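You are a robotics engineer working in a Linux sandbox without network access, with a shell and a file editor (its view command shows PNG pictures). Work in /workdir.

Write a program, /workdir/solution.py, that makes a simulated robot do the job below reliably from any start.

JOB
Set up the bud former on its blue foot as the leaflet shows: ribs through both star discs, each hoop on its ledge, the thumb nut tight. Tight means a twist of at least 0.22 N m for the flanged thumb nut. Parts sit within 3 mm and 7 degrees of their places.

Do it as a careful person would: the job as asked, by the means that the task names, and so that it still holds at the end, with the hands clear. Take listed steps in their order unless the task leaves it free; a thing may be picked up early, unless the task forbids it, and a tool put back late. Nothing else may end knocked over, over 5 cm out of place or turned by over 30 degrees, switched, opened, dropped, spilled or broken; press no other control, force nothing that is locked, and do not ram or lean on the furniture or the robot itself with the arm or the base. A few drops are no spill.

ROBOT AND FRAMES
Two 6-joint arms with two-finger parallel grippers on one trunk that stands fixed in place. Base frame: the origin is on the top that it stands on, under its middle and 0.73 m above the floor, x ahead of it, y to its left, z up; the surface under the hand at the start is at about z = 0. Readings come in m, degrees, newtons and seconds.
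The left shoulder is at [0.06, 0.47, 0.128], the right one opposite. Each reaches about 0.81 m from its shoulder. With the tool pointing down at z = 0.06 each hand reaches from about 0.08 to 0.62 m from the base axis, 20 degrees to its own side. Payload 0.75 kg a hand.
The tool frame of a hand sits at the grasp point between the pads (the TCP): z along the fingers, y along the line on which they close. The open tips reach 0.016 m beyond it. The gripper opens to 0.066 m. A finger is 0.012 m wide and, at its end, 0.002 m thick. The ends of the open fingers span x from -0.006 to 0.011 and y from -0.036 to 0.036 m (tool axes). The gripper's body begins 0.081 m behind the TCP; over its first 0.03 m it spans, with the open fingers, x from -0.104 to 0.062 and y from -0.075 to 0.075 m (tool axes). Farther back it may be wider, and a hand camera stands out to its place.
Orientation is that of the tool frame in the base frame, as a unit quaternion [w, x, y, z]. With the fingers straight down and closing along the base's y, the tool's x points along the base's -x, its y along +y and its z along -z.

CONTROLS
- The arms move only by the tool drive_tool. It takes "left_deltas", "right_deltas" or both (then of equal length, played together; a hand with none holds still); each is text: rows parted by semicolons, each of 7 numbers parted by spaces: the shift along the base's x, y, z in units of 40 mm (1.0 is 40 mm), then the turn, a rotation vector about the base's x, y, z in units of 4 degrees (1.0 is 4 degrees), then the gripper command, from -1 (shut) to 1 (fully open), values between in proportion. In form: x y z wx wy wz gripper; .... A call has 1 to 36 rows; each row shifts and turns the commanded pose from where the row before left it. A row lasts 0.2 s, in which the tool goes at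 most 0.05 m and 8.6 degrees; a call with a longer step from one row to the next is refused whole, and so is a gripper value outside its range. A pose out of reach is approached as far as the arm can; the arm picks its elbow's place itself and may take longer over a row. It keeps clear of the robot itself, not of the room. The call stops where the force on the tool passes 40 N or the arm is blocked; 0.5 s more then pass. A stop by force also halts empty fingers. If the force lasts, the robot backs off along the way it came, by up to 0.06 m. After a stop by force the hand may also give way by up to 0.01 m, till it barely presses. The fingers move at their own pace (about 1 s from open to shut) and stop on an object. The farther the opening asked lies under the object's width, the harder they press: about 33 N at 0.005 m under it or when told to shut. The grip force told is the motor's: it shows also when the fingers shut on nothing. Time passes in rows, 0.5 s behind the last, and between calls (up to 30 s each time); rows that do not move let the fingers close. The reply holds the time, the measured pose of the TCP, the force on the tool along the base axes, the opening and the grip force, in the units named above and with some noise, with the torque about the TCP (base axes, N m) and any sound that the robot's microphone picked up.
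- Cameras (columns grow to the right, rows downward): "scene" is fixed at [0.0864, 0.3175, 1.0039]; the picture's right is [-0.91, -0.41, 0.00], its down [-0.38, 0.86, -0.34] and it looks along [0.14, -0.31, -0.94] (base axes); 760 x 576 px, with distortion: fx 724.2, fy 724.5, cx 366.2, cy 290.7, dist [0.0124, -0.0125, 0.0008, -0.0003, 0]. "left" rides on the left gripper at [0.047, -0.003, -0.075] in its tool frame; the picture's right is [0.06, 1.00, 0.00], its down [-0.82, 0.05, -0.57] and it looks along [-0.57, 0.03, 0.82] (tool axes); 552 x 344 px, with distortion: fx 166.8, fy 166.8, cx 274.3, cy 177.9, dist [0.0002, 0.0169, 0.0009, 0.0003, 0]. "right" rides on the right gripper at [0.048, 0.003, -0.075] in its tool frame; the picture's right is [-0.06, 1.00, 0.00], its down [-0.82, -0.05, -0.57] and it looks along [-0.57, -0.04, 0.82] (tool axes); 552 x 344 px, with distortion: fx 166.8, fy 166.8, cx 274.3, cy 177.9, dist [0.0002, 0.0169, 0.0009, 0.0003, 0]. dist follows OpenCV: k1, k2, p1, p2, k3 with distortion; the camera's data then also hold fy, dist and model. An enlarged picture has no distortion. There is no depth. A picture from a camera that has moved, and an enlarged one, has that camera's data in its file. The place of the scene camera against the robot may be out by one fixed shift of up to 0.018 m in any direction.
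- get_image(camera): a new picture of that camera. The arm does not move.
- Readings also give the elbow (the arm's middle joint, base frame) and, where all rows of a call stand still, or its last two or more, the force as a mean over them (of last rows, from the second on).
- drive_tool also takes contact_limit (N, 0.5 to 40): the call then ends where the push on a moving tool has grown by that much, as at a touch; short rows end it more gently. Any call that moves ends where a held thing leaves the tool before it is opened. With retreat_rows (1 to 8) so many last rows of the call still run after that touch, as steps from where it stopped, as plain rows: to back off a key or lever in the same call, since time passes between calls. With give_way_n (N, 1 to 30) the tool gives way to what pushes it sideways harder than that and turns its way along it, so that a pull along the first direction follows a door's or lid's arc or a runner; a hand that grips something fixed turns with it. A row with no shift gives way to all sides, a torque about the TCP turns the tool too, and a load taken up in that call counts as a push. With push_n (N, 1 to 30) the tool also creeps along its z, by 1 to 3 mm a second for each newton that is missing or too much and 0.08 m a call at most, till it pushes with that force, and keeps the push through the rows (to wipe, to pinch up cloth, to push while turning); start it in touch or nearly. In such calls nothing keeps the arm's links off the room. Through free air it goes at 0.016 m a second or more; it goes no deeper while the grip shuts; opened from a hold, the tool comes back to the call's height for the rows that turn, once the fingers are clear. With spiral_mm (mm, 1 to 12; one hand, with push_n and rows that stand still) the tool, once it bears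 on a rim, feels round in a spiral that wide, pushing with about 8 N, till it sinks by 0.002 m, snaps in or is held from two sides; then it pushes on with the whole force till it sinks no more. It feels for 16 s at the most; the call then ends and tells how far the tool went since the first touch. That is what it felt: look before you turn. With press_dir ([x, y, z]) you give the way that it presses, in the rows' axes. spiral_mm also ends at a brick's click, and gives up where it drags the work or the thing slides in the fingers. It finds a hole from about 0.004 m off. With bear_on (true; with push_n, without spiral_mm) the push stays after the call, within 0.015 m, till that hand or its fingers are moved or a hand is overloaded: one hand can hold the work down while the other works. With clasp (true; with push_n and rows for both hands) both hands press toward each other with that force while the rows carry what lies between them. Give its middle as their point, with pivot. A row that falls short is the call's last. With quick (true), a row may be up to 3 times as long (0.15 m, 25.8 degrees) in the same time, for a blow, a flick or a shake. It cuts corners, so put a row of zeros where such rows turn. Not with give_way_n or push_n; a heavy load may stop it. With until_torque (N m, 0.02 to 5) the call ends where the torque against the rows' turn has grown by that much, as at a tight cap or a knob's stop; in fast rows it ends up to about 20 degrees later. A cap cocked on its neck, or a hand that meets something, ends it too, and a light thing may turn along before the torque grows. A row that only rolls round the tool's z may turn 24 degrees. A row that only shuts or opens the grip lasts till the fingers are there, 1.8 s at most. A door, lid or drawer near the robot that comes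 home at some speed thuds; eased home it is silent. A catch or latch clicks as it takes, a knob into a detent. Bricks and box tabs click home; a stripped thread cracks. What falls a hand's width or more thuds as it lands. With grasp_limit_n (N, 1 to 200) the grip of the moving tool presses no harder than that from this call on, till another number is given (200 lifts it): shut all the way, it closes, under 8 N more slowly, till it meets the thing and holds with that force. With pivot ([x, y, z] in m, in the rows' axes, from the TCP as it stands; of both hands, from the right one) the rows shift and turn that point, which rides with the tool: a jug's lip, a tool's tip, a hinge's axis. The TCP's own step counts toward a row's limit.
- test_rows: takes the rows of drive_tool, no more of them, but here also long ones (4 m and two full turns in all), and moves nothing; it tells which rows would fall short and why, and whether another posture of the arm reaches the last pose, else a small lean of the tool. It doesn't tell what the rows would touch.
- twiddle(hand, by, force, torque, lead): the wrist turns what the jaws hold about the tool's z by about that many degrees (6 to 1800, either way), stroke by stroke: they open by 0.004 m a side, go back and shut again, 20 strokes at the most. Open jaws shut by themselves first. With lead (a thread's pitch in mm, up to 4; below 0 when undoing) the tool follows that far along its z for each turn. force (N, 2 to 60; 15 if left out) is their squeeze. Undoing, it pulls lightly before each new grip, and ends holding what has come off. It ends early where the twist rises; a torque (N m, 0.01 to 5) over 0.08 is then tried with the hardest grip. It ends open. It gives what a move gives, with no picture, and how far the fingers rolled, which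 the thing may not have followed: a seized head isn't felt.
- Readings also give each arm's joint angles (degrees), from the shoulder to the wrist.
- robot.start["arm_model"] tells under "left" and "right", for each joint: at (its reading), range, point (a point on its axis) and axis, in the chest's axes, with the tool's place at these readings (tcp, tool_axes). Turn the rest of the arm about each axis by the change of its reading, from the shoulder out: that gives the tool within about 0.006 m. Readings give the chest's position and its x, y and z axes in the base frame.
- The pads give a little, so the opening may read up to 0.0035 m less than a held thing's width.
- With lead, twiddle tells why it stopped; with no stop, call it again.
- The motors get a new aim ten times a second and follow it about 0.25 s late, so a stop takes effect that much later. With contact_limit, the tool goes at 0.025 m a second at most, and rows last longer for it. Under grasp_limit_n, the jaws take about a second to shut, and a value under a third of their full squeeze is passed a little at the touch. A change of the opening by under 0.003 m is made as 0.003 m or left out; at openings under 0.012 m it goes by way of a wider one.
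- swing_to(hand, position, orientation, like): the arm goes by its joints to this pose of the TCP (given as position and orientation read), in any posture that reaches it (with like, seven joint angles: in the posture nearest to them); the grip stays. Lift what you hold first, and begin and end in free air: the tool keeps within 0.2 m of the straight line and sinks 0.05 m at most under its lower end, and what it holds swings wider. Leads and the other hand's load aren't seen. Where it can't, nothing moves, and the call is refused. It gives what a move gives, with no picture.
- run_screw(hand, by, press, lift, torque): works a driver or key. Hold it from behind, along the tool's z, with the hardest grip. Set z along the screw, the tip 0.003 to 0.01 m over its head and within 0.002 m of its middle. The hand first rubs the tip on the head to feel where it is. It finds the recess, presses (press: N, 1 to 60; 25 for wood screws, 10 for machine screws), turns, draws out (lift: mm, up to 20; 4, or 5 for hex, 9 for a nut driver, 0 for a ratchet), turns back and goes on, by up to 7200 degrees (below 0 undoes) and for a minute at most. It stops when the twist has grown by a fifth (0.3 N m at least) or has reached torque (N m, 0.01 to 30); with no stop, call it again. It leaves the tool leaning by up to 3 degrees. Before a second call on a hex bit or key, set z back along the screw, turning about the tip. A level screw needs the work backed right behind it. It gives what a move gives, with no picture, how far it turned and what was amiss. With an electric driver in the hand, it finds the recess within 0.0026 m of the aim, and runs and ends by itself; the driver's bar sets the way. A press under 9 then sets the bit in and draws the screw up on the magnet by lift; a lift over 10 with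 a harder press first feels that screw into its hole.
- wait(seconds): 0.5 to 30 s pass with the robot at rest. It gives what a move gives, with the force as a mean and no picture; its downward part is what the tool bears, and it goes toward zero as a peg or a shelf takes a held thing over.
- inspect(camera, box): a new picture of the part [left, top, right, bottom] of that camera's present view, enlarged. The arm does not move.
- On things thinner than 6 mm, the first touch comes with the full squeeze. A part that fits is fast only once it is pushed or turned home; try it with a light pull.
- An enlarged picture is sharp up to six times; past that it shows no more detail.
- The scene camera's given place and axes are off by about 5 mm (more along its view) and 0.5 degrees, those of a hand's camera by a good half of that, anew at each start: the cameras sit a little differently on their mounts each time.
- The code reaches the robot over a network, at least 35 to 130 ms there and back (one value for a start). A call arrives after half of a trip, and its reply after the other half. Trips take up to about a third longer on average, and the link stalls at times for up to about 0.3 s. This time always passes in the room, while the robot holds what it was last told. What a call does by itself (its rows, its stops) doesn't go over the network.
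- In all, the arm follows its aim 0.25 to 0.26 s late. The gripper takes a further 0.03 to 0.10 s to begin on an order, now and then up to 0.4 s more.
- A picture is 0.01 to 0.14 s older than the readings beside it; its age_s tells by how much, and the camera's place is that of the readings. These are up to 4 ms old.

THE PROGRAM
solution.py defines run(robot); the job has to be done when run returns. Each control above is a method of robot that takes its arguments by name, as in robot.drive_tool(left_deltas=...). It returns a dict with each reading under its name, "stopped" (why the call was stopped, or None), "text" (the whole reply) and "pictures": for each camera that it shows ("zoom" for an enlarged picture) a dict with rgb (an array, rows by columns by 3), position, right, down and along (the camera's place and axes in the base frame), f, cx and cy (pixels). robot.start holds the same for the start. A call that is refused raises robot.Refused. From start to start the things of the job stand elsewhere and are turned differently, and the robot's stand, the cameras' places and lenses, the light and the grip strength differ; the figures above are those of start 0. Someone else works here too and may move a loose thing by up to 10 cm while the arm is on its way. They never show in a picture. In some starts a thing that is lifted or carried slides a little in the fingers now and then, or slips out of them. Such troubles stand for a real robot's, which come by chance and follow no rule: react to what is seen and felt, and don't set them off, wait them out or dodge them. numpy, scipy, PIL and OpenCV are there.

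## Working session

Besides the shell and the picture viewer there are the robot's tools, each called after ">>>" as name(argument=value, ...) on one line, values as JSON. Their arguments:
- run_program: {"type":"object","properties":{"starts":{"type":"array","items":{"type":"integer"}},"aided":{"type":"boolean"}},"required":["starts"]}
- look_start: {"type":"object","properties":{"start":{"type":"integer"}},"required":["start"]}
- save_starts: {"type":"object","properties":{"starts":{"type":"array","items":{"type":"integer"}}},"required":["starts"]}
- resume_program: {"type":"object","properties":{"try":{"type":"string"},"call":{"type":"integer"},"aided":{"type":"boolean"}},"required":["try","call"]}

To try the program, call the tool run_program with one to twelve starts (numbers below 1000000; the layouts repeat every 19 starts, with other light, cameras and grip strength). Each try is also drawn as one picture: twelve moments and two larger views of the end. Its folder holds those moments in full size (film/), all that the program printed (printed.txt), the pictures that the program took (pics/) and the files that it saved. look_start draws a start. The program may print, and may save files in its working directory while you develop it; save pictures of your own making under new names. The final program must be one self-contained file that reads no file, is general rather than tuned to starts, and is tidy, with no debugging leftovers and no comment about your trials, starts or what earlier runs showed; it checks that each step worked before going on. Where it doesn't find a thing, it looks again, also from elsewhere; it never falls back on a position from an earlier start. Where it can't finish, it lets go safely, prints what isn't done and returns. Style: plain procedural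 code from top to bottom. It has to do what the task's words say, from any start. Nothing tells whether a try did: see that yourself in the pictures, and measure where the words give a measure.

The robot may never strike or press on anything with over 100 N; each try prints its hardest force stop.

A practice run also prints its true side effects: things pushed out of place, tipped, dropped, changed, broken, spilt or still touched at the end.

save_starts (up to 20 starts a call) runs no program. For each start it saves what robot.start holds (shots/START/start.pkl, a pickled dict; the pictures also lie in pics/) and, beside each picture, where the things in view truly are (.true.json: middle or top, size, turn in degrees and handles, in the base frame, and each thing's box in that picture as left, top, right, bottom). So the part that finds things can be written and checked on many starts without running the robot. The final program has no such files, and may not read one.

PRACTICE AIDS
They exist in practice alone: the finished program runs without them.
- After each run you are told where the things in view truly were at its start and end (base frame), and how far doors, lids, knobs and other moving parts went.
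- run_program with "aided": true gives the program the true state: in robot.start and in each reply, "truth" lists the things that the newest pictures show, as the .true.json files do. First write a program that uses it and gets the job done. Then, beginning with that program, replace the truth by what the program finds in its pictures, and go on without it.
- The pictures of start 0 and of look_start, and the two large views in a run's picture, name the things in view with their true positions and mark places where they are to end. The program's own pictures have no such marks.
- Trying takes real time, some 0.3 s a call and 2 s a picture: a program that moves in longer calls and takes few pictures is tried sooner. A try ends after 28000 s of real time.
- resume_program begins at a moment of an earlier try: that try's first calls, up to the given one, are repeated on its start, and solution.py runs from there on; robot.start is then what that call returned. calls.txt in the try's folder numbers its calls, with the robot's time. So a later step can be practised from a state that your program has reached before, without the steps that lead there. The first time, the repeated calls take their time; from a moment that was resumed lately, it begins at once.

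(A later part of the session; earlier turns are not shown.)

```bash
cd /workdir && cat src/g_find.py src/h_plan.py
```

```text
# ---------------------------------------------------------------- finding the parts

MAP_PIXEL = 1.25


def missing(names):
    return [name for name in names if things[name]["T"] is None]


def pending(kind):
    return [name for name, thing in things.items() if thing["kind"] == kind and thing["seat"] is None]


def lose(name):
    """The part is not where it was thought to be."""
    things[name].update(last=[things[name]["T"]], T=None, seat=None)


def find_leaflet(view):
    poses = [pose((540, y, 0), (0, 0, a)) for y in (-100, 0, 100) for a in range(-12, 13, 2)]
    T, share, _ = match(view, [(LEAFLET, SAME)], poses, 70, (50, 60, 3, 0.5, 0.5, 6))
    log("leaflet", T[:3, 3], share)
    return pose(-10 * X) @ levelled(T) if share > 0.4 else None


def top_view(views, middle, half, level, rise, dark):
    """The views laid flat on a level with their edges averaged, and where a part's middle, rise higher, may be."""
    lens = dict(position=(middle + (level + 5000) * Z) / 1000, right=X, down=-Y, along=-Z, f=5000 / MAP_PIXEL, cx=half, cy=half)
    u, v = np.meshgrid(*2 * [MAP_PIXEL * np.arange(-half, half + 1)])
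    grid = middle + np.dstack([u, -v, np.full(u.shape, level)])
    total, count = np.zeros((9, *u.shape), np.float32), np.full(u.shape, 0.3, np.float32)
    for view in views:
        free = np.full(view["rgb"].shape[:2], 255, np.uint8)
        for (body, T), part in product(view["fingers"][:2], (slice(0, 16), slice(16, 32))):
            cv2.fillConvexPoly(free, cv2.convexHull(project(view, apply(T, body["corners"][part])).astype(np.int32)), 0)
        uv = project(view, grid)
        free = cv2.erode(sample(free, uv), np.ones((15, 15), np.uint8))
        x, y, w, h = cv2.boundingRect(free)
        if w and h:
            crop = np.s_[..., y:y + h, x:x + w]
            flat = make_view(dict(lens, rgb=sample(cv2.GaussianBlur(view["rgb"], (0, 0), 0.8), uv[y:y + h, x:x + w])))
            red, seen = flat["rgb"][..., 0], free[crop] > 0
            total[crop] += np.array([*edge_maps(flat, 1.2), red < 0.8 * np.median(red[seen])]) * seen
            count[crop] += seen
    top = make_view(dict(lens, rgb=np.dstack(3 * [200 + 30 * (total[8] / count) ** 2])))
    top["maps", 1.2] = total[:8] / count + (2 * edge_maps(top, 2) if dark else 0)
    return top, ~taken(grid + rise * Z) * (cv2.blur(total[8] / count, (11, 11)) if dark else 1)


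def taken(points):
    """Which of the points lie within something known, behind the robot or behind the leaflet."""
    solid = [(KINDS[t["kind"]]["hull"], t["T"]) for t in things.values() if t["T"] is not None and "hoop" not in t["kind"]]
    out = (points[..., 0] < 0) | (apply(inv(fixtures["leaflet"][1]), points)[..., 0] > 0)
    for body, T in [*solid, *fixtures.values()]:
        near = norm(points - apply(T, body["middle"])) < body["radius"]
        for planes in body["planes"]:
            out[near] |= (apply(inv(T), points[near]) @ planes[:, :3].T + planes[:, 3]).max(1) < 0
    return out


def candidates(kind, views, middle, reach):
    """Free places where the outline of a part at rest suits the views best."""
    body, reach, found = KINDS[kind]["body"], int(reach / MAP_PIXEL), []
    for level, rests in KINDS[kind]["rests"].items():
        top, weight = top_view(views, middle, reach + 64, level, apply(rests[0], body["middle"])[2] - level, "sleeve" in kind)
        poses, best = [pose(middle) @ R for R in rests], []
        for T in slide(top, [(body, SAME)], poses, reach, blur=1.2, keep=60, most=120, weight=weight[64:-64, 64:-64]):
            if all(norm(apply(T, body["middle"]) - apply(B, body["middle"])) > 8 for B in best):
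                best.append(T)
        found += best[:4]
    return found


def weigh(views, parts, T, spread):
    """Fit the parts to all views. They differ a little in their errors, so each one judges the result on its own."""
    T = fit(views, parts, T, spread, bodies(), (6, 4, 3, 2))[0]
    counts = [len(seen_edges(v, [(b, T @ P) for b, P in parts], [*bodies(), *v["fingers"]])[0]) for v in views]
    shares = [n * match(v, parts, [T], 9, (2, 2, 1, 0.2, 0.2, 0.2), bodies(), 1)[1] for v, n in zip(views, counts) if n]
    return T, sum(shares) / (sum(counts) + 10)


def identify(names, views, middle, reach):
    """Give each of these parts the free place that the views bear out best, if any does."""
    fits = [(name, *weigh(views, [(body_of(name), SAME)], T, (4, 4, 1, 1, 1, 6)))
            for name in names for T in things[name]["last"] + candidates(things[name]["kind"], views, middle, reach)]
    for name, T, share in sorted(fits, key=lambda f: -f[2]):
        log("cand", name, T[:3, 3], share)
        if things[name]["T"] is None and share > 0.62 and not taken(apply(T, [body_of(name)["middle"]]))[0]:
            things[name]["T"] = squared(views, things[name]["kind"], T)


def identify_rack(views, middle, reach):
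    """The rack looks much the same turned round or a place farther on; the ribs in it tell."""
    rib, slots = body_of(RIBS[0]), np.array([k for k in range(8) if things[RIBS[k]]["T"] is None])
    parts = [(body_of("rack"), SAME)] + [(rib, pose((0, k * RACK_PITCH, 0))) for k in slots]
    poses = [T @ inv(RACK_MIDDLE) @ spin(a) @ RACK_MIDDLE for T in candidates("rack", views, middle, reach) for a in (0, 180)]
    fits = [fit(views, parts, T, (4, 4, 1, 0.3, 0.3, 2), bodies(), (6, 4, 3, 2)) for T in poses]
    T = max(fits, key=lambda f: f[1], default=[SAME])[0]
    shares = [weigh(views, [(rib, SAME)], T @ pose((0, k * RACK_PITCH, 0)), (1, 1, 1, 0.3, 0.3, 0.3))[1] for k in range(-2, 10)]
    first = max(range(5), key=lambda k: np.take(shares, slots + k).sum())
    log("rack", np.array(shares))
    if np.take(shares, slots + first).max() > 0.6:
        things["rack"]["T"] = T = T @ pose((0, (first - 2) * RACK_PITCH, 0))
        for k in slots[np.take(shares, slots + first) > 0.4]:
            things[RIBS[k]]["T"] = T @ pose((0, k * RACK_PITCH, 0))


def refine_leaflet(views):
    parts, rough = [(LEAFLET, SAME)], fixtures["leaflet"][1]
    fits = [fit(views, parts, rough @ pose((x, y, 0)), (5, 10, 1, 0.5, 0.5, 2)) for x in range(-18, 37, 6) for y in (-12, 0, 12)]
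    T, share = weigh(views, parts, max(fits, key=lambda f: f[1])[0], (5, 10, 1, 0.5, 0.5, 2))
    log("leaflet", rough[:3, 3], T[:3, 3], share)
    if share > 0.6:
        fixtures["leaflet"] = LEAFLET, T


def add_stand(name, first, second, pieces):
    """A stand that reaches from under one part to under another."""
    if name not in fixtures and not missing([first, second]):
        a, b = things[first]["T"][:3, 3], things[second]["T"][:3, 3]
        fixtures[name] = shape(pieces(norm(b - a)), 1), pose(a * (1, 1, 0), (0, 0, azimuth(b - a)))


def peg_board(length):
    return [block(-42, length + 42, -32, 32, 0, 12)] + [rod(5, 12, 32, 12) + k * length / 3 * X for k in (1, 2)]


def hoop_rails(length):
    return [block(-78, length + 68, y0, y1, 0, top) for y0, y1, top in ((-30, 30, 12), (-26, -17, 27.5), (17, 26, 27.5))]


def identify_all(views):
    middle, reach = np.array([290.0, 100.0, 0.0]), 420
    if missing(RIBS):
        for name in ["rack", *pending("rib")]:
            things[name]["T"] = None
        identify_rack(views, middle, reach)
    for group in (("wide disc", "narrow disc", *HOOPS), ("short sleeve", "long sleeve", "nut", *missing(RIBS)[:1])):
        identify(missing(group), views, middle, reach)
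        add_stand("board", "wide disc", "narrow disc", peg_board)
        add_stand("rails", "large hoop", "middle hoop", hoop_rails)


def survey_views(hand, places):
    views = []
    for place in places:
        try:
            travel(hand, vantage(hand, place, 380, 0, 10))
        except Trouble:
            continue
        views.append(picture(hand, [place], 150))
        keep("survey", views[-1])
    return views


def survey_places(hand, shift=0):
    """A round over the hand's half of the table."""
    rows = (-20, -200) if hand == "right" else (150, 350)
    return [np.array([x + shift, y + shift, 0.0]) for y, order in zip(rows, (1, -1)) for x in (130, 300, 450)[::order]]


def survey():
    """Calibrate both hands on the foot, and find all the parts."""
    things["foot"]["T"], views = pose((320, 0, 0)), []
    for hand in arms:
        park(hand)
    for hand in ("right", "left"):
        sightings = calibrate_hand(hand)
        views += [(hand, view) for view in survey_views(hand, survey_places(hand))]
        park(hand)
    for hand, view in views:
        view["T"] = eye_pose(arms[hand], view["q"], arms[hand]["cal"])
    views = [view for _, view in views]
    things["foot"]["T"] = squared(sightings, "foot", things["foot"]["T"])
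    del fixtures["unseen"]
    refine_leaflet(views)
    identify_all(views)
    find_again([name for name in things if name != "rack"])


def nearest_hand(place):
    return min(arms, key=lambda hand: norm(place - arms[hand]["shoulder"]))


def find_again(names):
    """Look for those of the parts that are missing: round the place where each was last, then all over the table."""
    for name in missing(names):
        for T in things[name]["last"]:
            place = apply(T, body_of(name)["middle"]) * (1, 1, 0)
            hand = nearest_hand(place)
            park(other(hand))
            identify([name], survey_views(hand, [place + 70 * heading(a) for a in (0, 120, 240)]), place, 160)
    for shift in (50, -50):
        if missing(names):
            views = []
            for hand in arms:
                park(other(hand))
                views += survey_views(hand, survey_places(hand, shift))
            identify_all(views)


def find_foot(hand):
    """The foot stands loose, so it may have been moved."""
    F = levelled(things["foot"]["T"])
    travel(hand, vantage(hand, F[:3, 3] + 50 * Z, 350, 0, 25))
    view = picture(hand, [F[:3, 3] + 10 * Z, F[:3, 3] + 110 * Z], 170)
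    poses = [pose((x, y, 0)) @ F @ spin(a) for x, y, a in product((-80, 0, 80), (-80, 0, 80), range(-20, 21, 5))]
    T, share, _ = match(view, assembly(), poses, 50 * view["f"][0] / 350, (40, 40, 2, 0.4, 0.4, 5), keep=6)
    log("refoot", share, gap(F, T))
    if share > 0.5:
        things["foot"]["T"] = T


def start_up(robot):
    start = robot.start
    state.update(robot=robot, readings=dict(start), sightings=[], observer=None,
                 lenses={c: make_view(p) for c, p in start["pictures"].items()})
    for hand in ("left", "right"):
        arm = arms[hand] = make_arm(start["arm_model"][hand], start["chest position"])
        arm.update(aim=read_pose(hand), mount=inv(read_pose(hand)) @ state["lenses"][hand]["T"])
        fixtures[hand + " base"] = shape([rod(110, 0, 25), rod(70, 25, 170)], 6), pose(arm["shoulder"] * (1, 1, 0))
    for name in [*KINDS, *RIBS]:
        if name != "rib":
            things[name] = dict(kind="rib" if name.startswith("rib") else name, T=None, seat=None, last=[])
    fixtures["mast"] = shape([rod(50, 0, 55), rod(40, 55, 110), apply(pose((0, 0, 90), (0, -19, 0)), rod(24, 0, 600))], 4), SAME
    fixtures["other work"] = shape([block(170, 700, -800, -330, 0, 110)], 8), SAME
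    fixtures["other leaflet"] = LEAFLET, pose((470, -560, 0))
    fixtures["unseen"] = shape([block(40, 540, -330, 440, 0, 165)], 8), SAME
    leaflet = find_leaflet(state["lenses"]["scene"])
    fixtures["leaflet"] = LEAFLET, pose((470, 0, 0)) if leaflet is None else leaflet


# ---------------------------------------------------------------- choosing a hand and a grasp

HANDOVER_COST = 12


def jaws_for(width):
    return min(width + (10 if width < 10 else 14), FULL_OPENING)


def seats(name):
    """The poses that a part may take next in the former, in the foot's frame, each with a cost."""
    kind = things[name]["kind"]
    height = pose((0, 0, SEAT_HEIGHTS[kind]))
    if kind in HOOPS:
        return [(0, height @ spin(a + 22.5)) for a in range(0, 360, 45)]
    if kind != "rib":
        return [(0, height @ S) for S in KINDS[kind]["turns"] if S[2, 2] > 0]
    # The far sockets are filled first, since the hands cannot reach them over other ribs.
    used = [azimuth(t["seat"][:3, 0]) for t in things.values() if t["kind"] == "rib" and t["seat"] is not None]
    free = [height @ spin(a) for a in range(0, 360, 45) if all(abs(wrap(a - b)) > 20 for b in used)]
    farthest = max(on_foot(S)[0, 0] for S in free)
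    return [(6 * (on_foot(S)[0, 0] < farthest - 0.2), S) for S in free if used or on_foot(S)[0, 0] == farthest]


def way_in(kind, seat, drop):
    """Poses of a part on its way to its seat, or to where it is let go to slide down the rest of the way."""
    if kind == "rib":
        return [seat @ pose(shift) for shift in ((36, 0, 20), (0, 0, 20), (0, 0, 0))]
    return [pose((0, 0, z)) @ seat for z in np.linspace(ROD_TOP + 14 - seat[2, 3], drop, 5)]


def reach_lane(P, width):
    """Poses of the tool with the jaws' opening, in to a grasp or back from it."""
    return [(P @ pose((0, 0, -back)), jaws_for(width)) for back in (0, 50, 25, 12)]


def lane_strain(hand, lane):
    arm, total, first = arms[hand], 0, None
    for T, _ in lane:
        q = joints_to(arm, T)
        first = q if first is None else first
        total = max(total, strain(arm, q) if np.abs(q - first).max() < 60 else np.inf)
        if total == np.inf:
            break
    return total


def crowding(groups, cloud):
    """What the lack of room costs for these groups of solids; endless where one of them touches the cloud."""
    least = 40
    for group in groups:
        least = min(least, clearance(group, cloud))
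        if least < 1:
            return np.inf
    return 4 * np.exp(-least / 3)


def best_lane(hand, options, cloud):
    """The cheapest of the (cost, lane, result) options, with the arm's strain and the lack of room counted in."""
    arm, best = arms[hand], (np.inf, None)
    for cost, lane, result in sorted(((c + lane_strain(hand, lane), lane, result) for c, lane, result in options), key=cheapness):
        if cost >= best[0]:
            break
        best = min(best, (cost + crowding((solids(arm, joints_to(arm, T), gape) for T, gape in lane), cloud), result), key=cheapness)
    return best


def best_pick(hand, name, G, width, cloud):
    """The cost of picking up the part with a grasp, and which of the part's own turns suits best."""
    places = [(things[name]["T"] @ S @ G, S) for S in KINDS[things[name]["kind"]]["turns"]]
    return best_lane(hand, [(0, reach_lane(P, width) + [(pose(30 * Z) @ P, width)], S) for P, S in places], cloud)


def best_place(hand, name, G, width, cloud):
    """The cost of setting the part with a grasp, its seat, and how far above the seat to let it go."""
    kind, options = things[name]["kind"], []
    for cost, seat in seats(name):
        for drop in (0,) if kind in ("rib", "nut") else (0, 8, 16, 24, 32, 44):
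            way = [(T @ G, width) for T in way_in(kind, on_foot(seat), drop)]
            if lane_strain(hand, way[:1]) == np.inf:
                break
            options.append((cost + (drop / 16) ** 2, reach_lane(way[-1][0], width) + way, (seat, drop)))
    return best_lane(hand, options, cloud)


def placings(hand, name):
    """The part's grasps, each with its cost for setting the part with this hand; high where it cannot."""
    cloud = obstacles(hand, [name], False)
    return [(cost + min(best_place(hand, name, G, width, cloud)[0], 30 + chance.uniform(0, 5)), width, G)
            for cost, width, G in KINDS[things[name]["kind"]]["grasps"]]


def meeting_place(giver, name, first, second):
    """The cost and pose of the part in the air, where the giver and the other hand can both have their (grasp, width)."""
    hands = {giver: first, other(giver): second}
    across = unit(hands["right"][0][:3, 2] - hands["left"][0][:3, 2] + 1e-3)
    align = pose(turn=unit(np.cross(across, Y) + 1e-6) * np.degrees(np.arccos(across @ Y))) @ pose(-body_of(name)["middle"])
    options = []
    for _ in range(400):
        T = pose(chance.uniform((170, -200, 200), (400, 250, 330)), chance.normal(0, 20, 3)) @ pose(turn=chance.uniform(0, 360) * Y) @ align
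        options.append((sum(lane_strain(hand, reach_lane(T @ G, width)[:2]) for hand, (G, width) in hands.items()), T))
    cloud = obstacles(giver, [name], False)
    for cost, T in sorted(options, key=cheapness):
        both = [solids(arms[hand], joints_to(arms[hand], T @ G), width) for hand, (G, width) in hands.items()]
        if cost < np.inf and clearance([*both[0], *both[1], (body_of(name), T)], cloud) > 30:
            return cost, T
    return np.inf, None


def plan_handover(giver, name, G, width, takes):
    """The cost of passing a part held by a grasp to the other hand, where they meet, and which of the takes it uses."""
    aloft, options, best = pose((0, 0, 1000)), [], (np.inf, None)
    cloud = np.vstack([apply(T, body["skin"]) for P, gape in reach_lane(aloft @ G, width)[::2] for body, T in hand_solids(P, gape)])
    for cost, take_width, take in sorted(takes, key=cheapness):
        for S in KINDS[things[name]["kind"]]["turns"] if len(options) < 12 else ():
            tight = 3 * crowding((hand_solids(P, gape) for P, gape in reach_lane(aloft @ S @ take, take_width)), cloud)
            options += [(cost + tight, S, take, take_width)] if tight < 4 else []
    for cost, S, take, take_width in sorted(options, key=cheapness):
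        if cost + 1 < best[0]:
            meeting, T = meeting_place(giver, name, (G, width), (S @ take, take_width))
            best = min(best, (cost + meeting, (T, S, take, take_width)), key=cheapness)
    return best


def plan_pick(name, whim):
    """Which hand takes the part, and how. After a mishap, whim brings other choices into play."""
    grasps = sorted(((c + chance.uniform(0, whim), w, G) for c, w, G in KINDS[things[name]["kind"]]["grasps"]), key=cheapness)
    clouds, picks, best = {hand: obstacles(hand, [name], False) for hand in arms}, [], (np.inf, None)
    for (cost, width, G), hand in product(grasps, arms):
        picking, turn = best_pick(hand, name, G, width, clouds[hand]) if cost < best[0] else (np.inf, None)
        if cost + picking < best[0]:
            picks.append((cost + picking, (hand, turn, G, width)))
            best = min(best, (cost + picking + best_place(hand, name, G, width, clouds[hand])[0], picks[-1][1]), key=cheapness)
    takes = {hand: placings(other(hand), name) for hand in arms} if best[0] > HANDOVER_COST + 3 else {}
    for cost, (hand, turn, G, width) in sorted(picks, key=cheapness) if takes else ():
        if cost + HANDOVER_COST + min(takes[hand], key=cheapness)[0] + 1 < best[0]:
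            cost += HANDOVER_COST + plan_handover(hand, name, G, width, takes[hand])[0]
            best = min(best, (cost, (hand, turn, G, width)), key=cheapness)
    if best[1] is None:
        raise Trouble(f"no hand can take the {name}")
    log("PLAN", name, best[1][0], best[0], "width", best[1][3], "lean", 180 - tilt_of(best[1][2]), best[1][2][:3, 3])
    return best[1]
```

```bash
cd /workdir && cat src/i_act.py src/j_set.py
```

```text
# ---------------------------------------------------------------- taking and holding parts

PADS = pose((2.5, 0, 10))


def look_at(camera, name, poses, margin):
    return picture(camera, np.vstack([apply(T, KINDS[things[name]["kind"]]["hull"]["corners"]) for T in poses]), margin)


def sight(view, name, poses, doubt, spread):
    """Look for a part within doubt millimetres of one of the poses. Returns its pose and how well the view shows it."""
    reach = doubt * view["f"][0] / max(apply(inv(view["T"]), apply(poses[0], body_of(name)["middle"]))[2], 40)
    T, share, _ = match(view, [(body_of(name), SAME)], poses, min(reach, 90), spread, bodies([name]))
    keep("sight", view, name=name, T=T, share=share)
    return T, share


def assembly():
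    """The foot and the parts on it, in the foot's frame."""
    return [(body_of("foot"), SAME)] + [(body_of(n), t["seat"]) for n, t in things.items() if t["seat"] is not None]


def foot_in(view):
    """Where a view shows the foot with the parts on it, if it does."""
    F = levelled(things["foot"]["T"])
    loose = bodies(["foot"] + [n for n, t in things.items() if t["seat"] is not None])
    T, share, _ = match(view, assembly(), [F], 40, (3, 3, 2, 0.4, 0.4, 0.7), loose)
    log("foot", share, gap(things["foot"]["T"], T))
    keep("foot", view, name="foot", T=T, share=share)
    return T if share > 0.4 else None


def sight_foot(hand, points):
    """Take the foot's place as this hand's camera sees it from here, so that the arm's own errors cancel."""
    view = picture(hand, apply(things["foot"]["T"], points), 10)
    F = foot_in(view)
    if F is None:
        raise Trouble("the foot is not where it was")
    things["foot"]["T"] = F
    return view


def side_views(name, T):
    """The observing hand's view of a part at the former, if it has one, set right by where it shows the foot."""
    if state["observer"] is None:
        return []
    view = look_at(state["observer"], name, [T], 15)
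    F = foot_in(view)
    return [] if F is None else [dict(view, T=on_foot(inv(F)) @ view["T"])]


def sight_in_all(views, name, poses, doubt, spread):
    """Look for a part in the last of the views, and fit it to them all."""
    T, share = sight(views[-1], name, poses, doubt, spread)
    if len(views) > 1:
        T, share, _ = fit(views, [(body_of(name), SAME)], T, spread, bodies([name]), (5, 3, 2))
    return T, share


def holding(hand):
    return max(arms[hand]["width"] - 5, 1) < opening_now(hand) < arms[hand]["width"] + 3


def check_hold(hand):
    """Measure how the part sits in the fingers. It may have slid, or swung about the pads."""
    arm, name, before, pads = arms[hand], arms[hand]["load"], part_pose(hand), tool_pose(hand) @ PADS
    if not holding(hand):
        raise Trouble(f"the {name} has slipped in the fingers")
    axes = np.kron(np.eye(2), pads[:3, :3])
    axes[:3, 3:] = np.radians(np.cross(pads[:3, :3].T, before[:3, 3] - pads[:3, 3])).T
    spread = axes @ np.diag(np.square([1, 0.7, 1, 3 if name in HOOPS else 1.2, 2, 1.2])) @ axes.T
    best, best_share = before, 0
    for swing, doubt, enough in ((0, 2, 0.8), (6, 2, 0.62), (39, 12, 0)):
        angles = range(-swing, swing + 1, 3)
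        poses = [pads @ pose(turn=(a, b, 0)) @ inv(pads) @ before for a in (angles if name in HOOPS else [0]) for b in angles]
        if swing != 6:
            views = [look_at(hand, name, poses, doubt + 8)] + side_views(name, before)
        T, share = sight_in_all(views, name, poses, doubt, spread)
        log("hold", swing, share, gap(SAME, inv(pads) @ T @ inv(before) @ pads), opening_now(hand))
        if share > best_share + 0.06:
            best, best_share = T, share
        if best_share > enough:
            break
    if best_share < 0.4:
        raise Trouble(f"the camera does not make out the {name} in the fingers")
    arm["hold"] = inv(tool_pose(hand)) @ best


def take(hand, name, turn, G, width):
    """Close the fingers on a part, guided by the hand's camera."""
    arm, T = arms[hand], things[name]["T"] @ turn
    arm["width"] = width
    set_jaws(hand, jaws_for(width))
    travel(hand, joints_to(arm, T @ G @ pose((0, 0, -50))))
    for back, doubt, within in ((18, 10, 3), (0, 3, (1 if "disc" in name else 1.3, 1.8, 1.8))):
        view = look_at(hand, name, [T], doubt + 6)
        seen, share = sight(view, name, [T], doubt, (doubt, doubt, doubt / 2, 0.7, 0.7, 2))
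        log("see", name, share, gap(T, seen))
        if share < 0.55:
            lose(name)
            raise Trouble(f"the {name} is not where it was")
        T = things[name]["T"] = seen
        land(hand, T @ G @ pose((0, 0, -back)), within, T @ G @ pose((0, 0, -back - 9)), PADS[:3, 3])
    set_jaws(hand, 0)
    log("shut", opening_now(hand), state["readings"][hand + "_finger_force"], gap(tool_pose(hand), T @ G))
    if not holding(hand):
        raise Trouble(f"the fingers missed the {name}")
    hold = inv(tool_pose(hand)) @ squared([view], things[name]["kind"], T)
    hold[1, 3] += inv(G)[1, 3] - hold[1, 3]
    arm.update(load=name, hold=hold)


def let_go(hand):
    """Ease off, open the fingers and draw them back."""
    arm = arms[hand]
    if arm["load"]:
        things[arm["load"]]["T"], arm["load"] = part_pose(hand), None
    follow(hand, [joints_now(hand)] * 2, False)
    set_jaws(hand, jaws_for(arm["width"]))
    glide(hand, tool_pose(hand) @ pose((0, 0, -45)), 4, False)


def carry(hand, poses, pace):
    """Bring the held part straight through the poses."""
    stops = [tool_pose(hand)] + [T @ inv(arms[hand]["hold"]) for T in poses]
    follow(hand, [joints_now(hand)] + [q for A, B in zip(stops, stops[1:]) for q in line(hand, A, B, pace)[1:]], False)


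def lift_clear(hand):
    """Lift the held part out of whatever it stands in, the former included."""
    name, T = arms[hand]["load"], part_pose(hand)
    x, y, z = apply(inv(things["foot"]["T"]), T[:3, 3])
    if name in RIBS and np.hypot(x, y) < 40 and z < 70:
        up = pose(max(PLATE_TOP + 20 - z, 0) * Z) @ T
        carry(hand, [up, up @ pose((42 - np.hypot(x, y), 0, 0))], 3)
    elif name not in RIBS and np.hypot(x, y) < 15 and z < ROD_TOP + 14:
        carry(hand, [pose((ROD_TOP + 14 - z) * Z) @ T], 4)
    elif z < 150:
        carry(hand, [pose(32 * Z) @ T], 4)


def pick(name, whim):
    hand, turn, G, width = plan_pick(name, whim)
    park(other(hand))
    take(hand, name, turn, G, width)
    lift_clear(hand)
    check_hold(hand)
    return hand


def hand_over(giver):
    """Pass the held part to the other hand in the air."""
    arm, name, taker = arms[giver], arms[giver]["load"], other(giver)
    cost, plan = plan_handover(giver, name, inv(arm["hold"]), arm["width"], placings(taker, name))
    if plan is None:
        raise Trouble(f"the hands cannot pass the {name}")
    log("HANDOVER", name, giver, cost, plan[0][:3, 3])
    park(taker)
    travel(giver, joints_to(arm, plan[0] @ inv(arm["hold"])))
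    check_hold(giver)
    things[name]["T"] = part_pose(giver)
    take(taker, name, *plan[1:])
    let_go(giver)
    check_hold(taker)
    park(giver)
    return taker


def put_down(hand):
    """Lower the held part, as it hangs, to a free place on the table and let it go."""
    arm, name, T = arms[hand], arms[hand]["load"], part_pose(hand)
    cloud, hull, options = obstacles(hand), KINDS[things[name]["kind"]]["hull"], []
    low = min(apply(P, body["corners"])[:, 2].min() for body, P in [(hull, T), *hand_solids(tool_pose(hand), FULL_OPENING)])
    for place, turn in product(table_grid(40), range(0, 360, 45)):
        P = pose(place + 2 * Z) @ spin(turn) @ pose((-T[0, 3], -T[1, 3], -low)) @ T
        if clearance([(hull, pose(30 * Z) @ P)], cloud + 30 * Z) > 25:
            lane = reach_lane(P @ inv(arm["hold"]), arm["width"]) + [(pose(40 * Z) @ P @ inv(arm["hold"]), arm["width"])]
            options.append((norm(P[:3, 3] - T[:3, 3]) / 100, lane, P))
    P = best_lane(hand, options, cloud)[1]
    if P is None:
        raise Trouble(f"there is no free place for the {name}")
    travel(hand, joints_to(arm, pose(40 * Z) @ P @ inv(arm["hold"])))
    carry(hand, [P], 3)
    let_go(hand)
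    lose(name)


# ---------------------------------------------------------------- setting parts

TAB = np.array([33.0, 0, 0])
NUT_PITCH = 1.25


def post_observer(hand, seat):
    """A hand's camera sees its rib only edge on, so bring the other hand to where it sees most of it from the side."""
    eye, S, name = other(hand), on_foot(seat), arms[hand]["load"]
    arm, target, best = arms[eye], apply(S, (30, 0, 50)), (0, None)
    work = [b for T in way_in("rib", S, 0) for b in solids(arms[hand], joints_to(arms[hand], T @ inv(arms[hand]["hold"])), 16)]
    cloud = np.vstack([obstacles(eye, (), False)] + [apply(T, body["skin"]) for body, T in work])
    for turn, tilt in product(range(-90, 91, 15), (50, 65, 80)):
        q = joints_to(arm, gazing(arm, target, 300, turn, tilt))
        if strain(arm, q) < 3 and room(eye, q, cloud) > 30:
            view = dict(state["lenses"][eye], T=eye_pose(arm, q, arm["cal"]))
            points, _ = seen_edges(view, [(body_of(name), S @ pose((0, 0, 14)))], bodies([name]) + work[4:8])
            best = min(best, (-(points[:, 2] < 90).sum() * (0.3 + abs(unit(target - view["T"][:3, 3]) @ S[:3, 1])), q), key=cheapness)
    log("observer", best[0])
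    if best[1] is not None:
        travel(eye, best[1])
        state["observer"] = eye


def land_part(hand, T, within, back, point=(0, 0, 0)):
    grasp_pose = inv(arms[hand]["hold"])
    land(hand, T @ grasp_pose, within, T @ pose(back) @ grasp_pose, apply(arms[hand]["hold"], point))


def sway_about(hand, T, sway):
    """Circle the held part twice about the pose T, by shifts and turns in its own axes."""
    arm, t = arms[hand], np.linspace(0, 4 * np.pi, 21)
    swing = np.stack([np.cos(t), np.sin(t), 0 * t, np.sin(t / 2), 0 * t, np.sin(t / 2)], 1) * sway
    swing *= np.clip(4 - np.abs(2 * t / np.pi - 4), 0, 1)[:, None]
    follow(hand, [joints_now(hand)] + [joints_to(arm, T @ pose(s[:3], s[3:]) @ inv(arm["hold"])) for s in swing], False)


def feed(hand, goal, sway):
    """Push the held part down to the goal. Where it catches, sway it ever wider under a light push."""
    size, last, caught = 0.4, np.inf, np.inf
    for _ in range(40):
        left = part_pose(hand)[2, 3] - goal[2, 3]
        log("feed", left, gap(part_pose(hand), goal), np.array(state["readings"][hand + "_contact_force"]))
        if left < 2:
            return
        if last - left > 1.5:
            carry(hand, [pose(max(left - 8, -3) * Z) @ goal], 3)
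        elif size < 4.5 or caught - left > 4:
            size, caught = 1.2 if caught - left > 4 else size + 0.8, left
            log("sway", size)
            sway_about(hand, pose((left - 8) * Z) @ goal, size * sway)
        else:
            break
        last = left
    raise Trouble(f"the {arms[hand]['load']} does not go on")


def at_height(seat, z):
    return on_foot(pose((z - seat[2, 3]) * Z) @ seat)


def thread_on(hand, seat, drop):
    """Put the held part over the rod's tip and on down to just above its seat. The nut stays on the tip."""
    name = arms[hand]["load"]
    lowest = seat[2, 3] + max(drop, 0 if name == "nut" else 4 if name in HOOPS else 12)
    entry = max(SQUARE_TOP - 10, lowest)
    sight_foot(hand, rod(20, 90, ROD_TOP))
    land_part(hand, at_height(seat, ROD_TOP + 4), 1.5, 9 * Z)
    feed(hand, at_height(seat, entry), np.array([1, 1, 0, 0, 0, 1.2 if "disc" in name else 0]))
    for z in np.linspace(entry, lowest, int((entry - lowest + 10) / 20) + 1)[1:]:
        carry(hand, [at_height(seat, z)], 3)
        log("down", gap(part_pose(hand), at_height(seat, z)))
        if part_pose(hand)[2, 3] - z > 11:
            break
    check_hold(hand)


def rib_pose(seat, out, side, up=20, lean=0, yaw=0):
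    """A rib off its seat: outward, sideways and upward, leaning out and turned about its inner edge."""
    return on_foot(seat) @ pose((20 + out, side, up + 20), (0, lean, 0)) @ spin(yaw) @ pose((-20, 0, -20))


def rib_offset(hand, seat, point):
    return apply(inv(on_foot(seat)) @ part_pose(hand), point) - point


def enter_slot(hand, seat, disc, view):
    """Lead the rib's inner edge into a disc's slot: one corner first, swept across the slot's mouth."""
    radius, D = KINDS[disc]["body"]["corners"][:, 0].max(), things[disc]["T"]
    T, share = sight(view, disc, [D @ spin(a) for a in range(-4, 5)], 1, (0.3, 0.3, 0.3, 0.2, 0.2, 1))
    middle = np.radians(gap(D, T)[5]) * radius if share > 0.6 and len(pending("rib")) == 8 else 0
    edge = np.array([20, 0, SEAT_HEIGHTS[disc] - PLATE_TOP - 16])
    mouth, yaw = radius - 20 - 0.07 * (edge[2] - 20), 10 if disc == "wide disc" else 5
    for side in middle + np.array([0, 1.5, -1.5, 3, -3]):
        land_part(hand, rib_pose(seat, mouth + 4, side - 2, 20, 4, yaw), (2, 1, 3), 9 * X, edge)
        carry(hand, [rib_pose(seat, mouth - 1.5, side - 2, 20, 4, yaw), rib_pose(seat, mouth - 4.5, side + 3, 20, 4, yaw),
                     rib_pose(seat, mouth - 7, side, 20, 4)], 1)
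        check_hold(hand)
        log("entered", disc, side, radius - 20 - rib_offset(hand, seat, edge)[0])
        if rib_offset(hand, seat, edge)[0] < radius - 23:
            return
        carry(hand, [rib_pose(seat, mouth + 8, side, 20, 4)], 3)
    raise Trouble(f"the rib does not go into the {disc}")


def enter_socket(hand, seat):
    """Set the rib's tab down, each time where the socket is likeliest to be after the misses so far, till it sinks in."""
    grid = np.mgrid[-4:4.1:0.2, -3:3.1:0.2].reshape(2, -1).T
    odds = np.exp(-0.5 * ((grid / (1.3, 0.9)) ** 2).sum(1))
    for hop in range(12):
        out, side = max(grid, key=lambda g: odds @ np.exp(-norm(grid - g) ** 2))
        carry(hand, [rib_pose(seat, out, side, 16), rib_pose(seat, out, side, 3)], 2)
        if hop % 2 and rib_offset(hand, seat, TAB)[2] > 8:
            sway_about(hand, rib_pose(seat, out, side, 4), np.array([1.5, 1.5, 0, 0, 0, 0]))
        check_hold(hand)
        at = rib_offset(hand, seat, TAB)
        log("hop", hop, out, side, at)
        if at[2] < 8:
            carry(hand, [rib_pose(seat, *at[:2], -1)], 2)
            return
        odds *= 1 - 0.8 * np.exp(-0.5 * (norm(grid - at[:2]) / 0.5) ** 2)
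        carry(hand, [rib_pose(seat, *at[:2], 19)], 3)
    raise Trouble("the rib does not go into its socket")


def slot_in(hand, seat):
    """Slide the held rib sideways into both discs' slots, and then down into its socket."""
    sight_foot(hand, rod(50, 14, 120))
    check_hold(hand)
    view = picture(hand, apply(on_foot(seat), block(0, 45, -25, 25, 36, 104)), 5)
    for disc in ("wide disc", "narrow disc"):
        enter_slot(hand, seat, disc, view)
    carry(hand, [rib_pose(seat, 1, 0)], 2)
    check_hold(hand)
    enter_socket(hand, seat)


def confirm(hand, name, seat):
    """See whether a part that was let go has come to rest on its seat, or has stuck on the way."""
    for top in (seat[2, 3], seat[2, 3] + 24 if name in RIBS else ROD_TOP):
        heights = np.arange(seat[2, 3], top + 1, 4)
        view = sight_foot(hand, rod(15, seat[2, 3] - 10, top + 40) if name not in RIBS + HOOPS else rod(60, 50, ROD_TOP))
        views = [view] + side_views(name, on_foot(seat))
        T, share = sight_in_all(views, name, [at_height(seat, z) for z in heights], 4, (2, 2, 3, 2, 2, 3))
        off = gap(on_foot(seat), T)
        log("SET", name, share, off)
        if share > 0.55 and norm(off[:3]) < 3.5 and norm(off[3:5]) < 3.5:
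            things[name]["seat"] = seat
            return
    things[name]["T"] = T
    if share < 0.55:
        lose(name)
    raise Trouble(f"the {name} is not in its place")


def set_part(hand, seat, drop):
    arm, name = arms[hand], arms[hand]["load"]
    log("PLACE", name, hand, "drop", drop, azimuth(on_foot(seat)[:3, 0]))
    park(other(hand))
    travel(hand, joints_to(arm, way_in(things[name]["kind"], on_foot(seat), 0)[0] @ inv(arm["hold"])))
    try:
        if name in RIBS:
            post_observer(hand, seat)
            slot_in(hand, seat)
        else:
            check_hold(hand)
            thread_on(hand, seat, drop)
    except Trouble as trouble:
        log("TROUBLE", trouble)
        if holding(hand):
            raise
    let_go(hand)
    confirm(hand, name, seat)
    state["observer"] = None


def over_nut(hand, height, twist, back=0):
    """The tool's pose in which the wrist's twist alone turns the nut: upright, or as nearly so as the arm reaches."""
    arm, knob = arms[hand], apply(things["foot"]["T"], (height + 13) * Z)
    for lean in np.arange(0, 8, 0.5):
        T = pose(knob) @ spin(azimuth(knob - arm["shoulder"])) @ pose(turn=(0, 180 - lean - back / 2, 0)) @ pose((0, 0, -10 - back))
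        if joints_to(arm, T)[2] > 18:
            break
    return T @ spin(twist)


def twist_now(hand):
    """The torque with which the thing in the fingers resists being screwed on."""
    return -np.array(state["readings"][hand + "_torque"]) @ tool_pose(hand)[:3, 2]


def screw_on(hand, height):
    """Turn the nut by three quarters of a turn, or till it bears and then a little more. Returns the twist reached."""
    arm, roll = arms[hand], np.eye(6)[5]
    ends = [joints_to(arm, over_nut(hand, height - NUT_PITCH * (twist + 135) / 360, twist)) for twist in (-135, 135)]
    try:
        drive(hand, [q + lag(q, roll) for q in np.linspace(*ends, 36 if height > RIB_TOP + 3 else 108)], until_torque=0.25)
        return 0
    except Trouble as trouble:
        log("STOP", trouble, height, twist_now(hand))
        if not holding(hand):
            raise
    q, twists = joints_now(hand), [0, 0]
    for more in range(1, 10):
        drive(hand, [q + lag(q, roll) + more * roll] * 3)
        twists.append(twist_now(hand))
        if min(twists[-2:]) > 0.33:
            break
    log("twists", np.array(twists))
    return sorted(twists)[-2]


def tighten():
    """Screw the nut down stroke by stroke, till it lies on the ribs and holds a twist well over the one asked for."""
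    nut, hand = things["nut"], nearest_hand(things["foot"]["T"][:3, 3])
    arm, height, twist = arms[hand], nut["seat"][2, 3], 0
    arm["width"] = 29
    park(other(hand))
    set_jaws(hand, jaws_for(29))
    travel(hand, joints_to(arm, over_nut(hand, height, -135, 28)))
    for _ in range(24):
        poses = [at_height(nut["seat"], z) @ spin(a) for z in np.arange(RIB_TOP, ROD_TOP, 3) for a in (0, 10, 20)]
        seat, nut["seat"] = nut["seat"], None
        T, share = sight(sight_foot(hand, rod(45, 110, 185)), "nut", poses, 3, (1, 1, 2, 1, 1, 5))
        log("NUT", share, gap(things["foot"]["T"], T))
        if share < 0.45:
            lose("nut")
            raise Trouble("the nut is not on the rod")
        height = np.clip(apply(inv(things["foot"]["T"]), T[:3, 3])[2], RIB_TOP, SEAT_HEIGHTS["nut"])
        nut["seat"] = pose((height - seat[2, 3]) * Z) @ seat
        if twist > 0.28 and height < RIB_TOP + 2:
            return
        land(hand, over_nut(hand, height, -135), (2, 2.5, 2.5), over_nut(hand, height, -135, 12), PADS[:3, 3])
        set_jaws(hand, 0)
        if not holding(hand):
            raise Trouble("the fingers missed the nut")
        twist = screw_on(hand, height)
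        follow(hand, [joints_now(hand)] * 2, False)
        set_jaws(hand, jaws_for(29))
        follow(hand, list(np.linspace(joints_now(hand), joints_to(arm, over_nut(hand, height, -135)), 36)), False)
        glide(hand, over_nut(hand, height, -135, 20), 4, False)
    raise Trouble("the nut does not come tight")
```

```bash
cd /workdir && cat src/k_run.py src/z_debug.py; cat t33.py lg.sh sv.py; cat dev.py
```

```text
# ---------------------------------------------------------------- the job

STEPS = ["short sleeve", "wide disc", "long sleeve", "narrow disc"] + 8 * ["rib"] + HOOPS + ["nut"]


def install(kind, mishaps):
    """Set one part of a kind, going on from however things are. A hand that cannot set its part passes it on."""
    hand = next((h for h in arms if arms[h]["load"]), None)
    if hand and mishaps % 3 == 0:
        put_down(hand)
    if not any(arm["load"] for arm in arms.values()):
        find_again(pending(kind))
        names = [name for name in pending(kind) if not missing([name])]
        if not names:
            raise Trouble(f"the {kind} is nowhere to be seen")
        names.sort(key=lambda name: -things[name]["T"][0, 3])
        hand = pick(names[mishaps // 3 % len(names)], min(mishaps, 3))
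    for _ in range(4):
        arm = arms[hand]
        placing = best_place(hand, arm["load"], inv(arm["hold"]), arm["width"], obstacles(hand, (), False))[1]
        if placing:
            return set_part(hand, *placing)
        hand = hand_over(hand)
    raise Trouble(f"no hand can set the {kind}")


def draw_back():
    """Bring both hands into free air, each with its part if it still holds one."""
    state["observer"] = None
    for hand in sorted(arms, key=lambda h: arms[h]["load"] is not None):
        name = arms[hand]["load"]
        if name and holding(hand):
            lift_clear(hand)
        elif name or room(hand, joints_now(hand), obstacles(hand)) < 15:
            let_go(hand)
            if name:
                lose(name)


def do_step(kind):
    """Do one step of the leaflet. After a mishap the hands draw back and have another go."""
    left = len(pending(kind))
    for mishaps in range(9):
        try:
            if mishaps:
                draw_back()
                find_foot(min(arms, key=lambda h: (arms[h]["load"] is not None, h != nearest_hand(things["foot"]["T"][:3, 3]))))
            if len(pending(kind)) == left:
                install(kind, mishaps)
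            if kind == "nut":
                tighten()
            return
        except (Trouble, state["robot"].Refused) as trouble:
            log("TROUBLE", trouble)
            print(f"Mishap: {trouble}")
    raise Trouble(f"the step with the {kind} keeps failing")


def stand_down():
    """Put down whatever is still held and bring both hands clear."""
    for _ in range(3):
        try:
            draw_back()
            for hand in arms:
                if arms[hand]["load"]:
                    put_down(hand)
                park(hand)
            return
        except (Trouble, state["robot"].Refused) as trouble:
            print(f"Mishap: {trouble}")


def run(robot):
    start_up(robot)
    steps = list(STEPS)
    try:
        survey()
        while steps:
            checkpoint(steps[0])
            do_step(steps[0])
            steps.pop(0)
    except (Trouble, robot.Refused) as trouble:
        print(f"Giving up: {trouble}")
    stand_down()
    print("Not done: " + ", ".join(steps) if steps else "The bud former is set up and its nut is tight.")


import pickle, time, traceback
np.set_printoptions(precision=2, suppress=True, linewidth=200)
LOG = open("log.txt", "w")
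KEPT = [0]
SEEN = set()
T0 = time.time()


def log(*a):
    print("%6.1f %4d" % (state["readings"]["clock"], time.time() - T0), *[round(float(x), 2) if isinstance(x, (float, np.floating)) else x for x in a], file=LOG, flush=True)


def keep(tag, view, **k):
    KEPT[0] += 1
    log("pic", KEPT[0], tag, *[v for n, v in k.items() if isinstance(v, float)], k.get("name", ""))
    d = {n: v for n, v in view.items() if isinstance(n, str) and n not in ("slopes", "fingers", "rgb")}
    d["png"] = cv2.imencode(".png", view["rgb"])[1]
    d.update(tag=tag, info=k, things={n: dict(t) for n, t in things.items()}, fixtures={n: f[1] for n, f in fixtures.items()},
             arms={h: dict(a) for h, a in arms.items()}, readings={n: v for n, v in state["readings"].items() if n not in ("pictures", "text", "truth")})
    with open("views.pkl", "ab") as f:
        pickle.dump(d, f)


class Counting:
    def __init__(self, robot, calls=0):
        self._r, self.calls = robot, calls

    def __getattr__(self, name):
        f = getattr(self._r, name)
        if name in ("start", "Refused"):
            return f

        def call(**k):
            self.calls += 1
            r = f(**k)
            if name == "drive_tool":
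                t = r["text"].split("\n")[0]
                import re
                key = re.sub(r"[-0-9.]+", "#", t)[:60]
                if key not in SEEN:
                    SEEN.add(key); log("TEXT", r["text"][:400].replace("\n", " | "))
            return r
        return call


def checkpoint(tag):
    import zlib
    log("CHECKPOINT", tag, state["robot"].calls)
    lenses = {c: {k: (np.zeros_like(v) if k == "rgb" else v) for k, v in l.items() if isinstance(k, str) and k != "slopes"} for c, l in state["lenses"].items()}
    st = {k: v for k, v in state.items() if k not in ("robot", "lenses", "readings")}
    st.update(lenses=lenses, readings={n: v for n, v in state["readings"].items() if n not in ("pictures", "text", "truth")})
    open("state_%d.pkl" % state["robot"].calls, "wb").write(zlib.compress(pickle.dumps(dict(state=st, arms=arms, things=things, fixtures=fixtures, calls=state["robot"].calls))))


_start_up, _survey, _run = start_up, survey, run


def start_up(robot):
    if "RESUME" not in globals():
        return _start_up(Counting(robot))
    import base64, zlib
    ds = [pickle.loads(zlib.decompress(base64.b64decode(r))) for r in RESUME]
    d = min(ds, key=lambda d: abs(d["state"]["readings"]["clock"] - robot.start["clock"]) + 1000 * sum(norm(np.array(d["state"]["readings"][h + "_position"]) - robot.start[h + "_position"]) for h in ("left", "right")))
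    state.update(d["state"], robot=Counting(robot, d["calls"])); arms.update(d["arms"]); things.update(d["things"]); fixtures.update(d["fixtures"])
    state.setdefault("observer", None)
    for arm in arms.values():
        arm.setdefault("doubt", AIM_DOUBT); arm.setdefault("width", 66)
    for t in things.values():
        t.setdefault("last", [])
        if t["seat"] is not None and t["kind"] != "nut":
            STEPS.remove(t["kind"])


def survey():
    if "RESUME" not in globals():
        _survey()
        log("MISSING", missing(things))


def print(*a, _p=print, **k):
    if "file" not in k:
        log("PRINT", *a)
    _p(*a, **k)


def run(robot):
    try:
        _run(robot)
    except Exception:
        log(traceback.format_exc()); print(traceback.format_exc()[-250:])
    log("END")


_play, _follow = play, follow


def play(hand, steps, **options):
    arm = arms[hand]
    arm.setdefault("true", read_pose(hand))
    for s in steps:
        arm["true"] = nudged(arm["true"], s)
    try:
        _play(hand, steps, **options)
    except Trouble:
        arm["true"] = read_pose(hand)
        raise


def follow(hand, path, free=True):
    arm, before = arms[hand], joints_now(hand)
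    _follow(hand, path, free)
    if free and np.abs(joints_now(hand) - path[-1]).max() > 2.5:
        log("BIG MISS", joints_now(hand) - path[-1], state["readings"]["text"][:300].replace("\n", " | "))
    with open("moves.pkl", "ab") as f:
        pickle.dump(dict(hand=hand, path=np.array(path), before=before, after=joints_now(hand), true=joints_for(arm, arm["true"]), free=free, load=arm["load"],
                         clock=state["readings"]["clock"], force=state["readings"][hand + "_contact_force"], torque=state["readings"][hand + "_torque"]), f)
import resource
def rss(t): print(t,resource.getrusage(resource.RUSAGE_SELF).ru_maxrss//1024,'MB',round(time.process_time(),1),'s')
from dev import *
rss('import')
QUIET[0]=True
m=Mock(0); start_up(m); rss('startup')
V=views(26,0); vs=[restore(d) for d in V[1:] if d['tag']=='survey']; print(vs[0]['rgb'].shape,len(vs)); del V
for v in vs: v['T']=eye_pose(arms[v['camera']],v['q'],arms[v['camera']]['cal'])
rss('views'); del fixtures['unseen']
refine_leaflet(vs); rss('leaflet'); identify_all(vs); rss('all'); print(missing(things))
#!/bin/bash
# lg.sh run start [from [to]] : compact log
grep -v -E " pic |^  |Traceback|CHECKPOINT| cal | cand " runs/$(printf %03d $1)_start$2/log.txt | awk -v a=${3:-0} -v b=${4:-99999} '$1>=a && $1<=b {$1=int($1); $2=""; print}' | sed -E 's/(\.[0-9])[0-9]([] ])/\1\2/g; s/(\.[0-9])[0-9]([] ])/\1\2/g; s/\[ /[/g; s/ \]/]/g; s/ +/ /g' | cut -c1-170
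from dev import *
# sv.py run start cols scale idx...   (overlay of known things; idx with 'n' suffix: none)
n,s,cols,sc=int(sys.argv[1]),sys.argv[2],int(sys.argv[3]),float(sys.argv[4]); V=views(n,s); ims=[]
for a in sys.argv[5:]:
    d=V[int(a.rstrip('n'))]; v=restore(d)
    if 'name' in d['info'] and 'T' in d['info']:
        nm=d['info']['name']; bs=[(body_of(nm),d['info']['T'])]; oth=bodies([nm])
    else: bs=bodies(); oth=[]
    ims.append(overlay(v,[] if a.endswith('n') else bs,oth+v['fingers'],sc=sc*552/v['rgb'].shape[1],text=a+' '+d['tag']))
show(ims,cols)
import pickle,glob,sys,time,os,json
for f in sorted(glob.glob('/workdir/src/[a-y]_*.py')): exec(compile(open(f).read(),f,'exec'))
np.set_printoptions(precision=2,suppress=True,linewidth=200)
QUIET=[False]
def log(*a):
    if not QUIET[0]: print(*[round(float(x), 2) if isinstance(x, (float, np.floating)) else x for x in a])
def keep(*a,**k): pass
def rundir(n,s='*'): return glob.glob('/workdir/runs/%03d_*start%s'%(n,s))[0]
def views(n,s='*'):
    out=[None]
    with open(rundir(n,s)+'/views.pkl','rb') as f:
        while True:
            try: out.append(pickle.load(f))
            except Exception: return out
def restore(d):
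    """set globals as they were when the view was kept; return the view"""
    things.clear(); things.update({n:dict(t) for n,t in d['things'].items()}); arms.update({h:dict(a) for h,a in d['arms'].items()}); state['readings']=d['readings']
    for n,T in d['fixtures'].items():
        if n in fixtures: fixtures[n]=(fixtures[n][0],T)
        elif n=='leaflet': fixtures[n]=(LEAFLET,T)
    v=make_view(dict(rgb=cv2.imdecode(d['png'],1),right=X,down=Y,along=Z,position=(0,0,0),f=1,cx=0,cy=0))
    v.update({k:d[k] for k in ('T','f','centre','dist','q') if k in d})
    cam=min(arms,key=lambda h:norm(tool_pose(h)[:3,3]-v['T'][:3,3])) if 'q' in d else 'scene'; v['camera']=cam
    v['fingers']=[b for hand in arms for b in solids(arms[hand], joints_now(hand), opening_now(hand))[:2 if hand == cam else 4]]
    return v
def overlay(view,bs,others=(),sc=1.0,col=(0,255,0),im=None,text=''):
    if im is None: im=cv2.resize(view['rgb'],None,fx=sc,fy=sc,interpolation=cv2.INTER_CUBIC if sc>1 else cv2.INTER_AREA)
    if len(bs):
        p,a=seen_edges(view,bs,others,1500)
        for u,v in (project(view,p)+0.5)*sc-0.5: cv2.circle(im,(int(u*16),int(v*16)),9,col,-1,cv2.LINE_AA,4)
    if text: cv2.putText(im,text,(4,14),0,0.5,(0,0,0),3,cv2.LINE_AA); cv2.putText(im,text,(4,14),0,0.5,(255,255,0),1,cv2.LINE_AA)
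    return im
def show(ims,cols=2,name='a'):
    h=max(i.shape[0] for i in ims);w=max(i.shape[1] for i in ims)
    g=np.zeros((h*((len(ims)+cols-1)//cols),w*cols,3),np.uint8)
    for k,i in enumerate(ims): g[(k//cols)*h:(k//cols)*h+i.shape[0],(k%cols)*w:(k%cols)*w+i.shape[1]]=i
    cv2.imwrite(f'/workdir/v/{name}.png',g[...,::-1])
def back(view,uv,z):
    d=view['T'][:3,:3]@np.r_[(np.array(uv)-view['centre'])/view['f'],1]; e=view['T'][:3,3]
    return e+d*(z-e[2])/d[2]
class Mock:
    """kinematic stand-in: rows move the pose exactly"""
    def __init__(s,n):
        s.start=pickle.load(open(f'/workdir/shots/{n}/start.pkl','rb')); s.r={k:v for k,v in s.start.items() if k!='pictures'}; s.rows=0
    def drive_tool(s,**k):
        for h in('left','right'):
            for row in k.get(h+'_deltas','').split(';') if h+'_deltas' in k else ():
                v=np.array(row.split(),float); assert norm(v[:3])*40<=50 and norm(v[3:6])*4<=8.6,row
                w,x,y,z=s.r[h+'_orientation']; q=(Rotation.from_rotvec(v[3:6]*4,degrees=True)*Rotation.from_quat([x,y,z,w])).as_quat()
                s.r[h+'_orientation']=[q[3],*q[:3]]; s.r[h+'_position']=np.array(s.r[h+'_position'])+v[:3]*0.04; s.r[h+'_grip_width']=(v[6]+1)*0.033; s.r['clock']+=0.2
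        s.r['clock']+=0.6
        return dict(s.r)

NAMES={'short sleeve':'short sleeve','long sleeve':'long sleeve','wide star disc':'wide disc','narrow star disc':'narrow disc','large former hoop':'large hoop','middle former hoop':'middle hoop','small former hoop':'small hoop','flanged thumb nut':'nut'}
def truth(s):
    """true poses of layout s"""
    out={}; ribs={}
    for f in glob.glob(f'/workdir/shots/{s%19}/pics/*.true.json'):
        for t in json.load(open(f))['things']:
            c=np.array(t['centre'])*1000
            if t['name']=='plywood rib': ribs[round(c[0])]=(c,t['yaw']); continue
            n=NAMES[t['name']]; H=KINDS[n]['body']['middle'][2]
            out[n]=pose(c,(0,0,t['yaw']))@(pose(turn=(0,90,0)) if 'sleeve' in n and c[2]<13 else SAME)@pose((0,0,-H))
            if 'sleeve' in n and c[2]<13: out[n]=pose(c,(0,0,-8))@spin(90+0)@pose(turn=(0,90,0))@pose((0,0,-H)) 
    c,yaw=ribs[min(ribs)]; out['rack']=R=pose(c,(0,0,yaw))@pose((-46,0,-70))
    for k in range(8): out[f'rib {k+1}']=R@pose((0,36*k,0))
    return out
```

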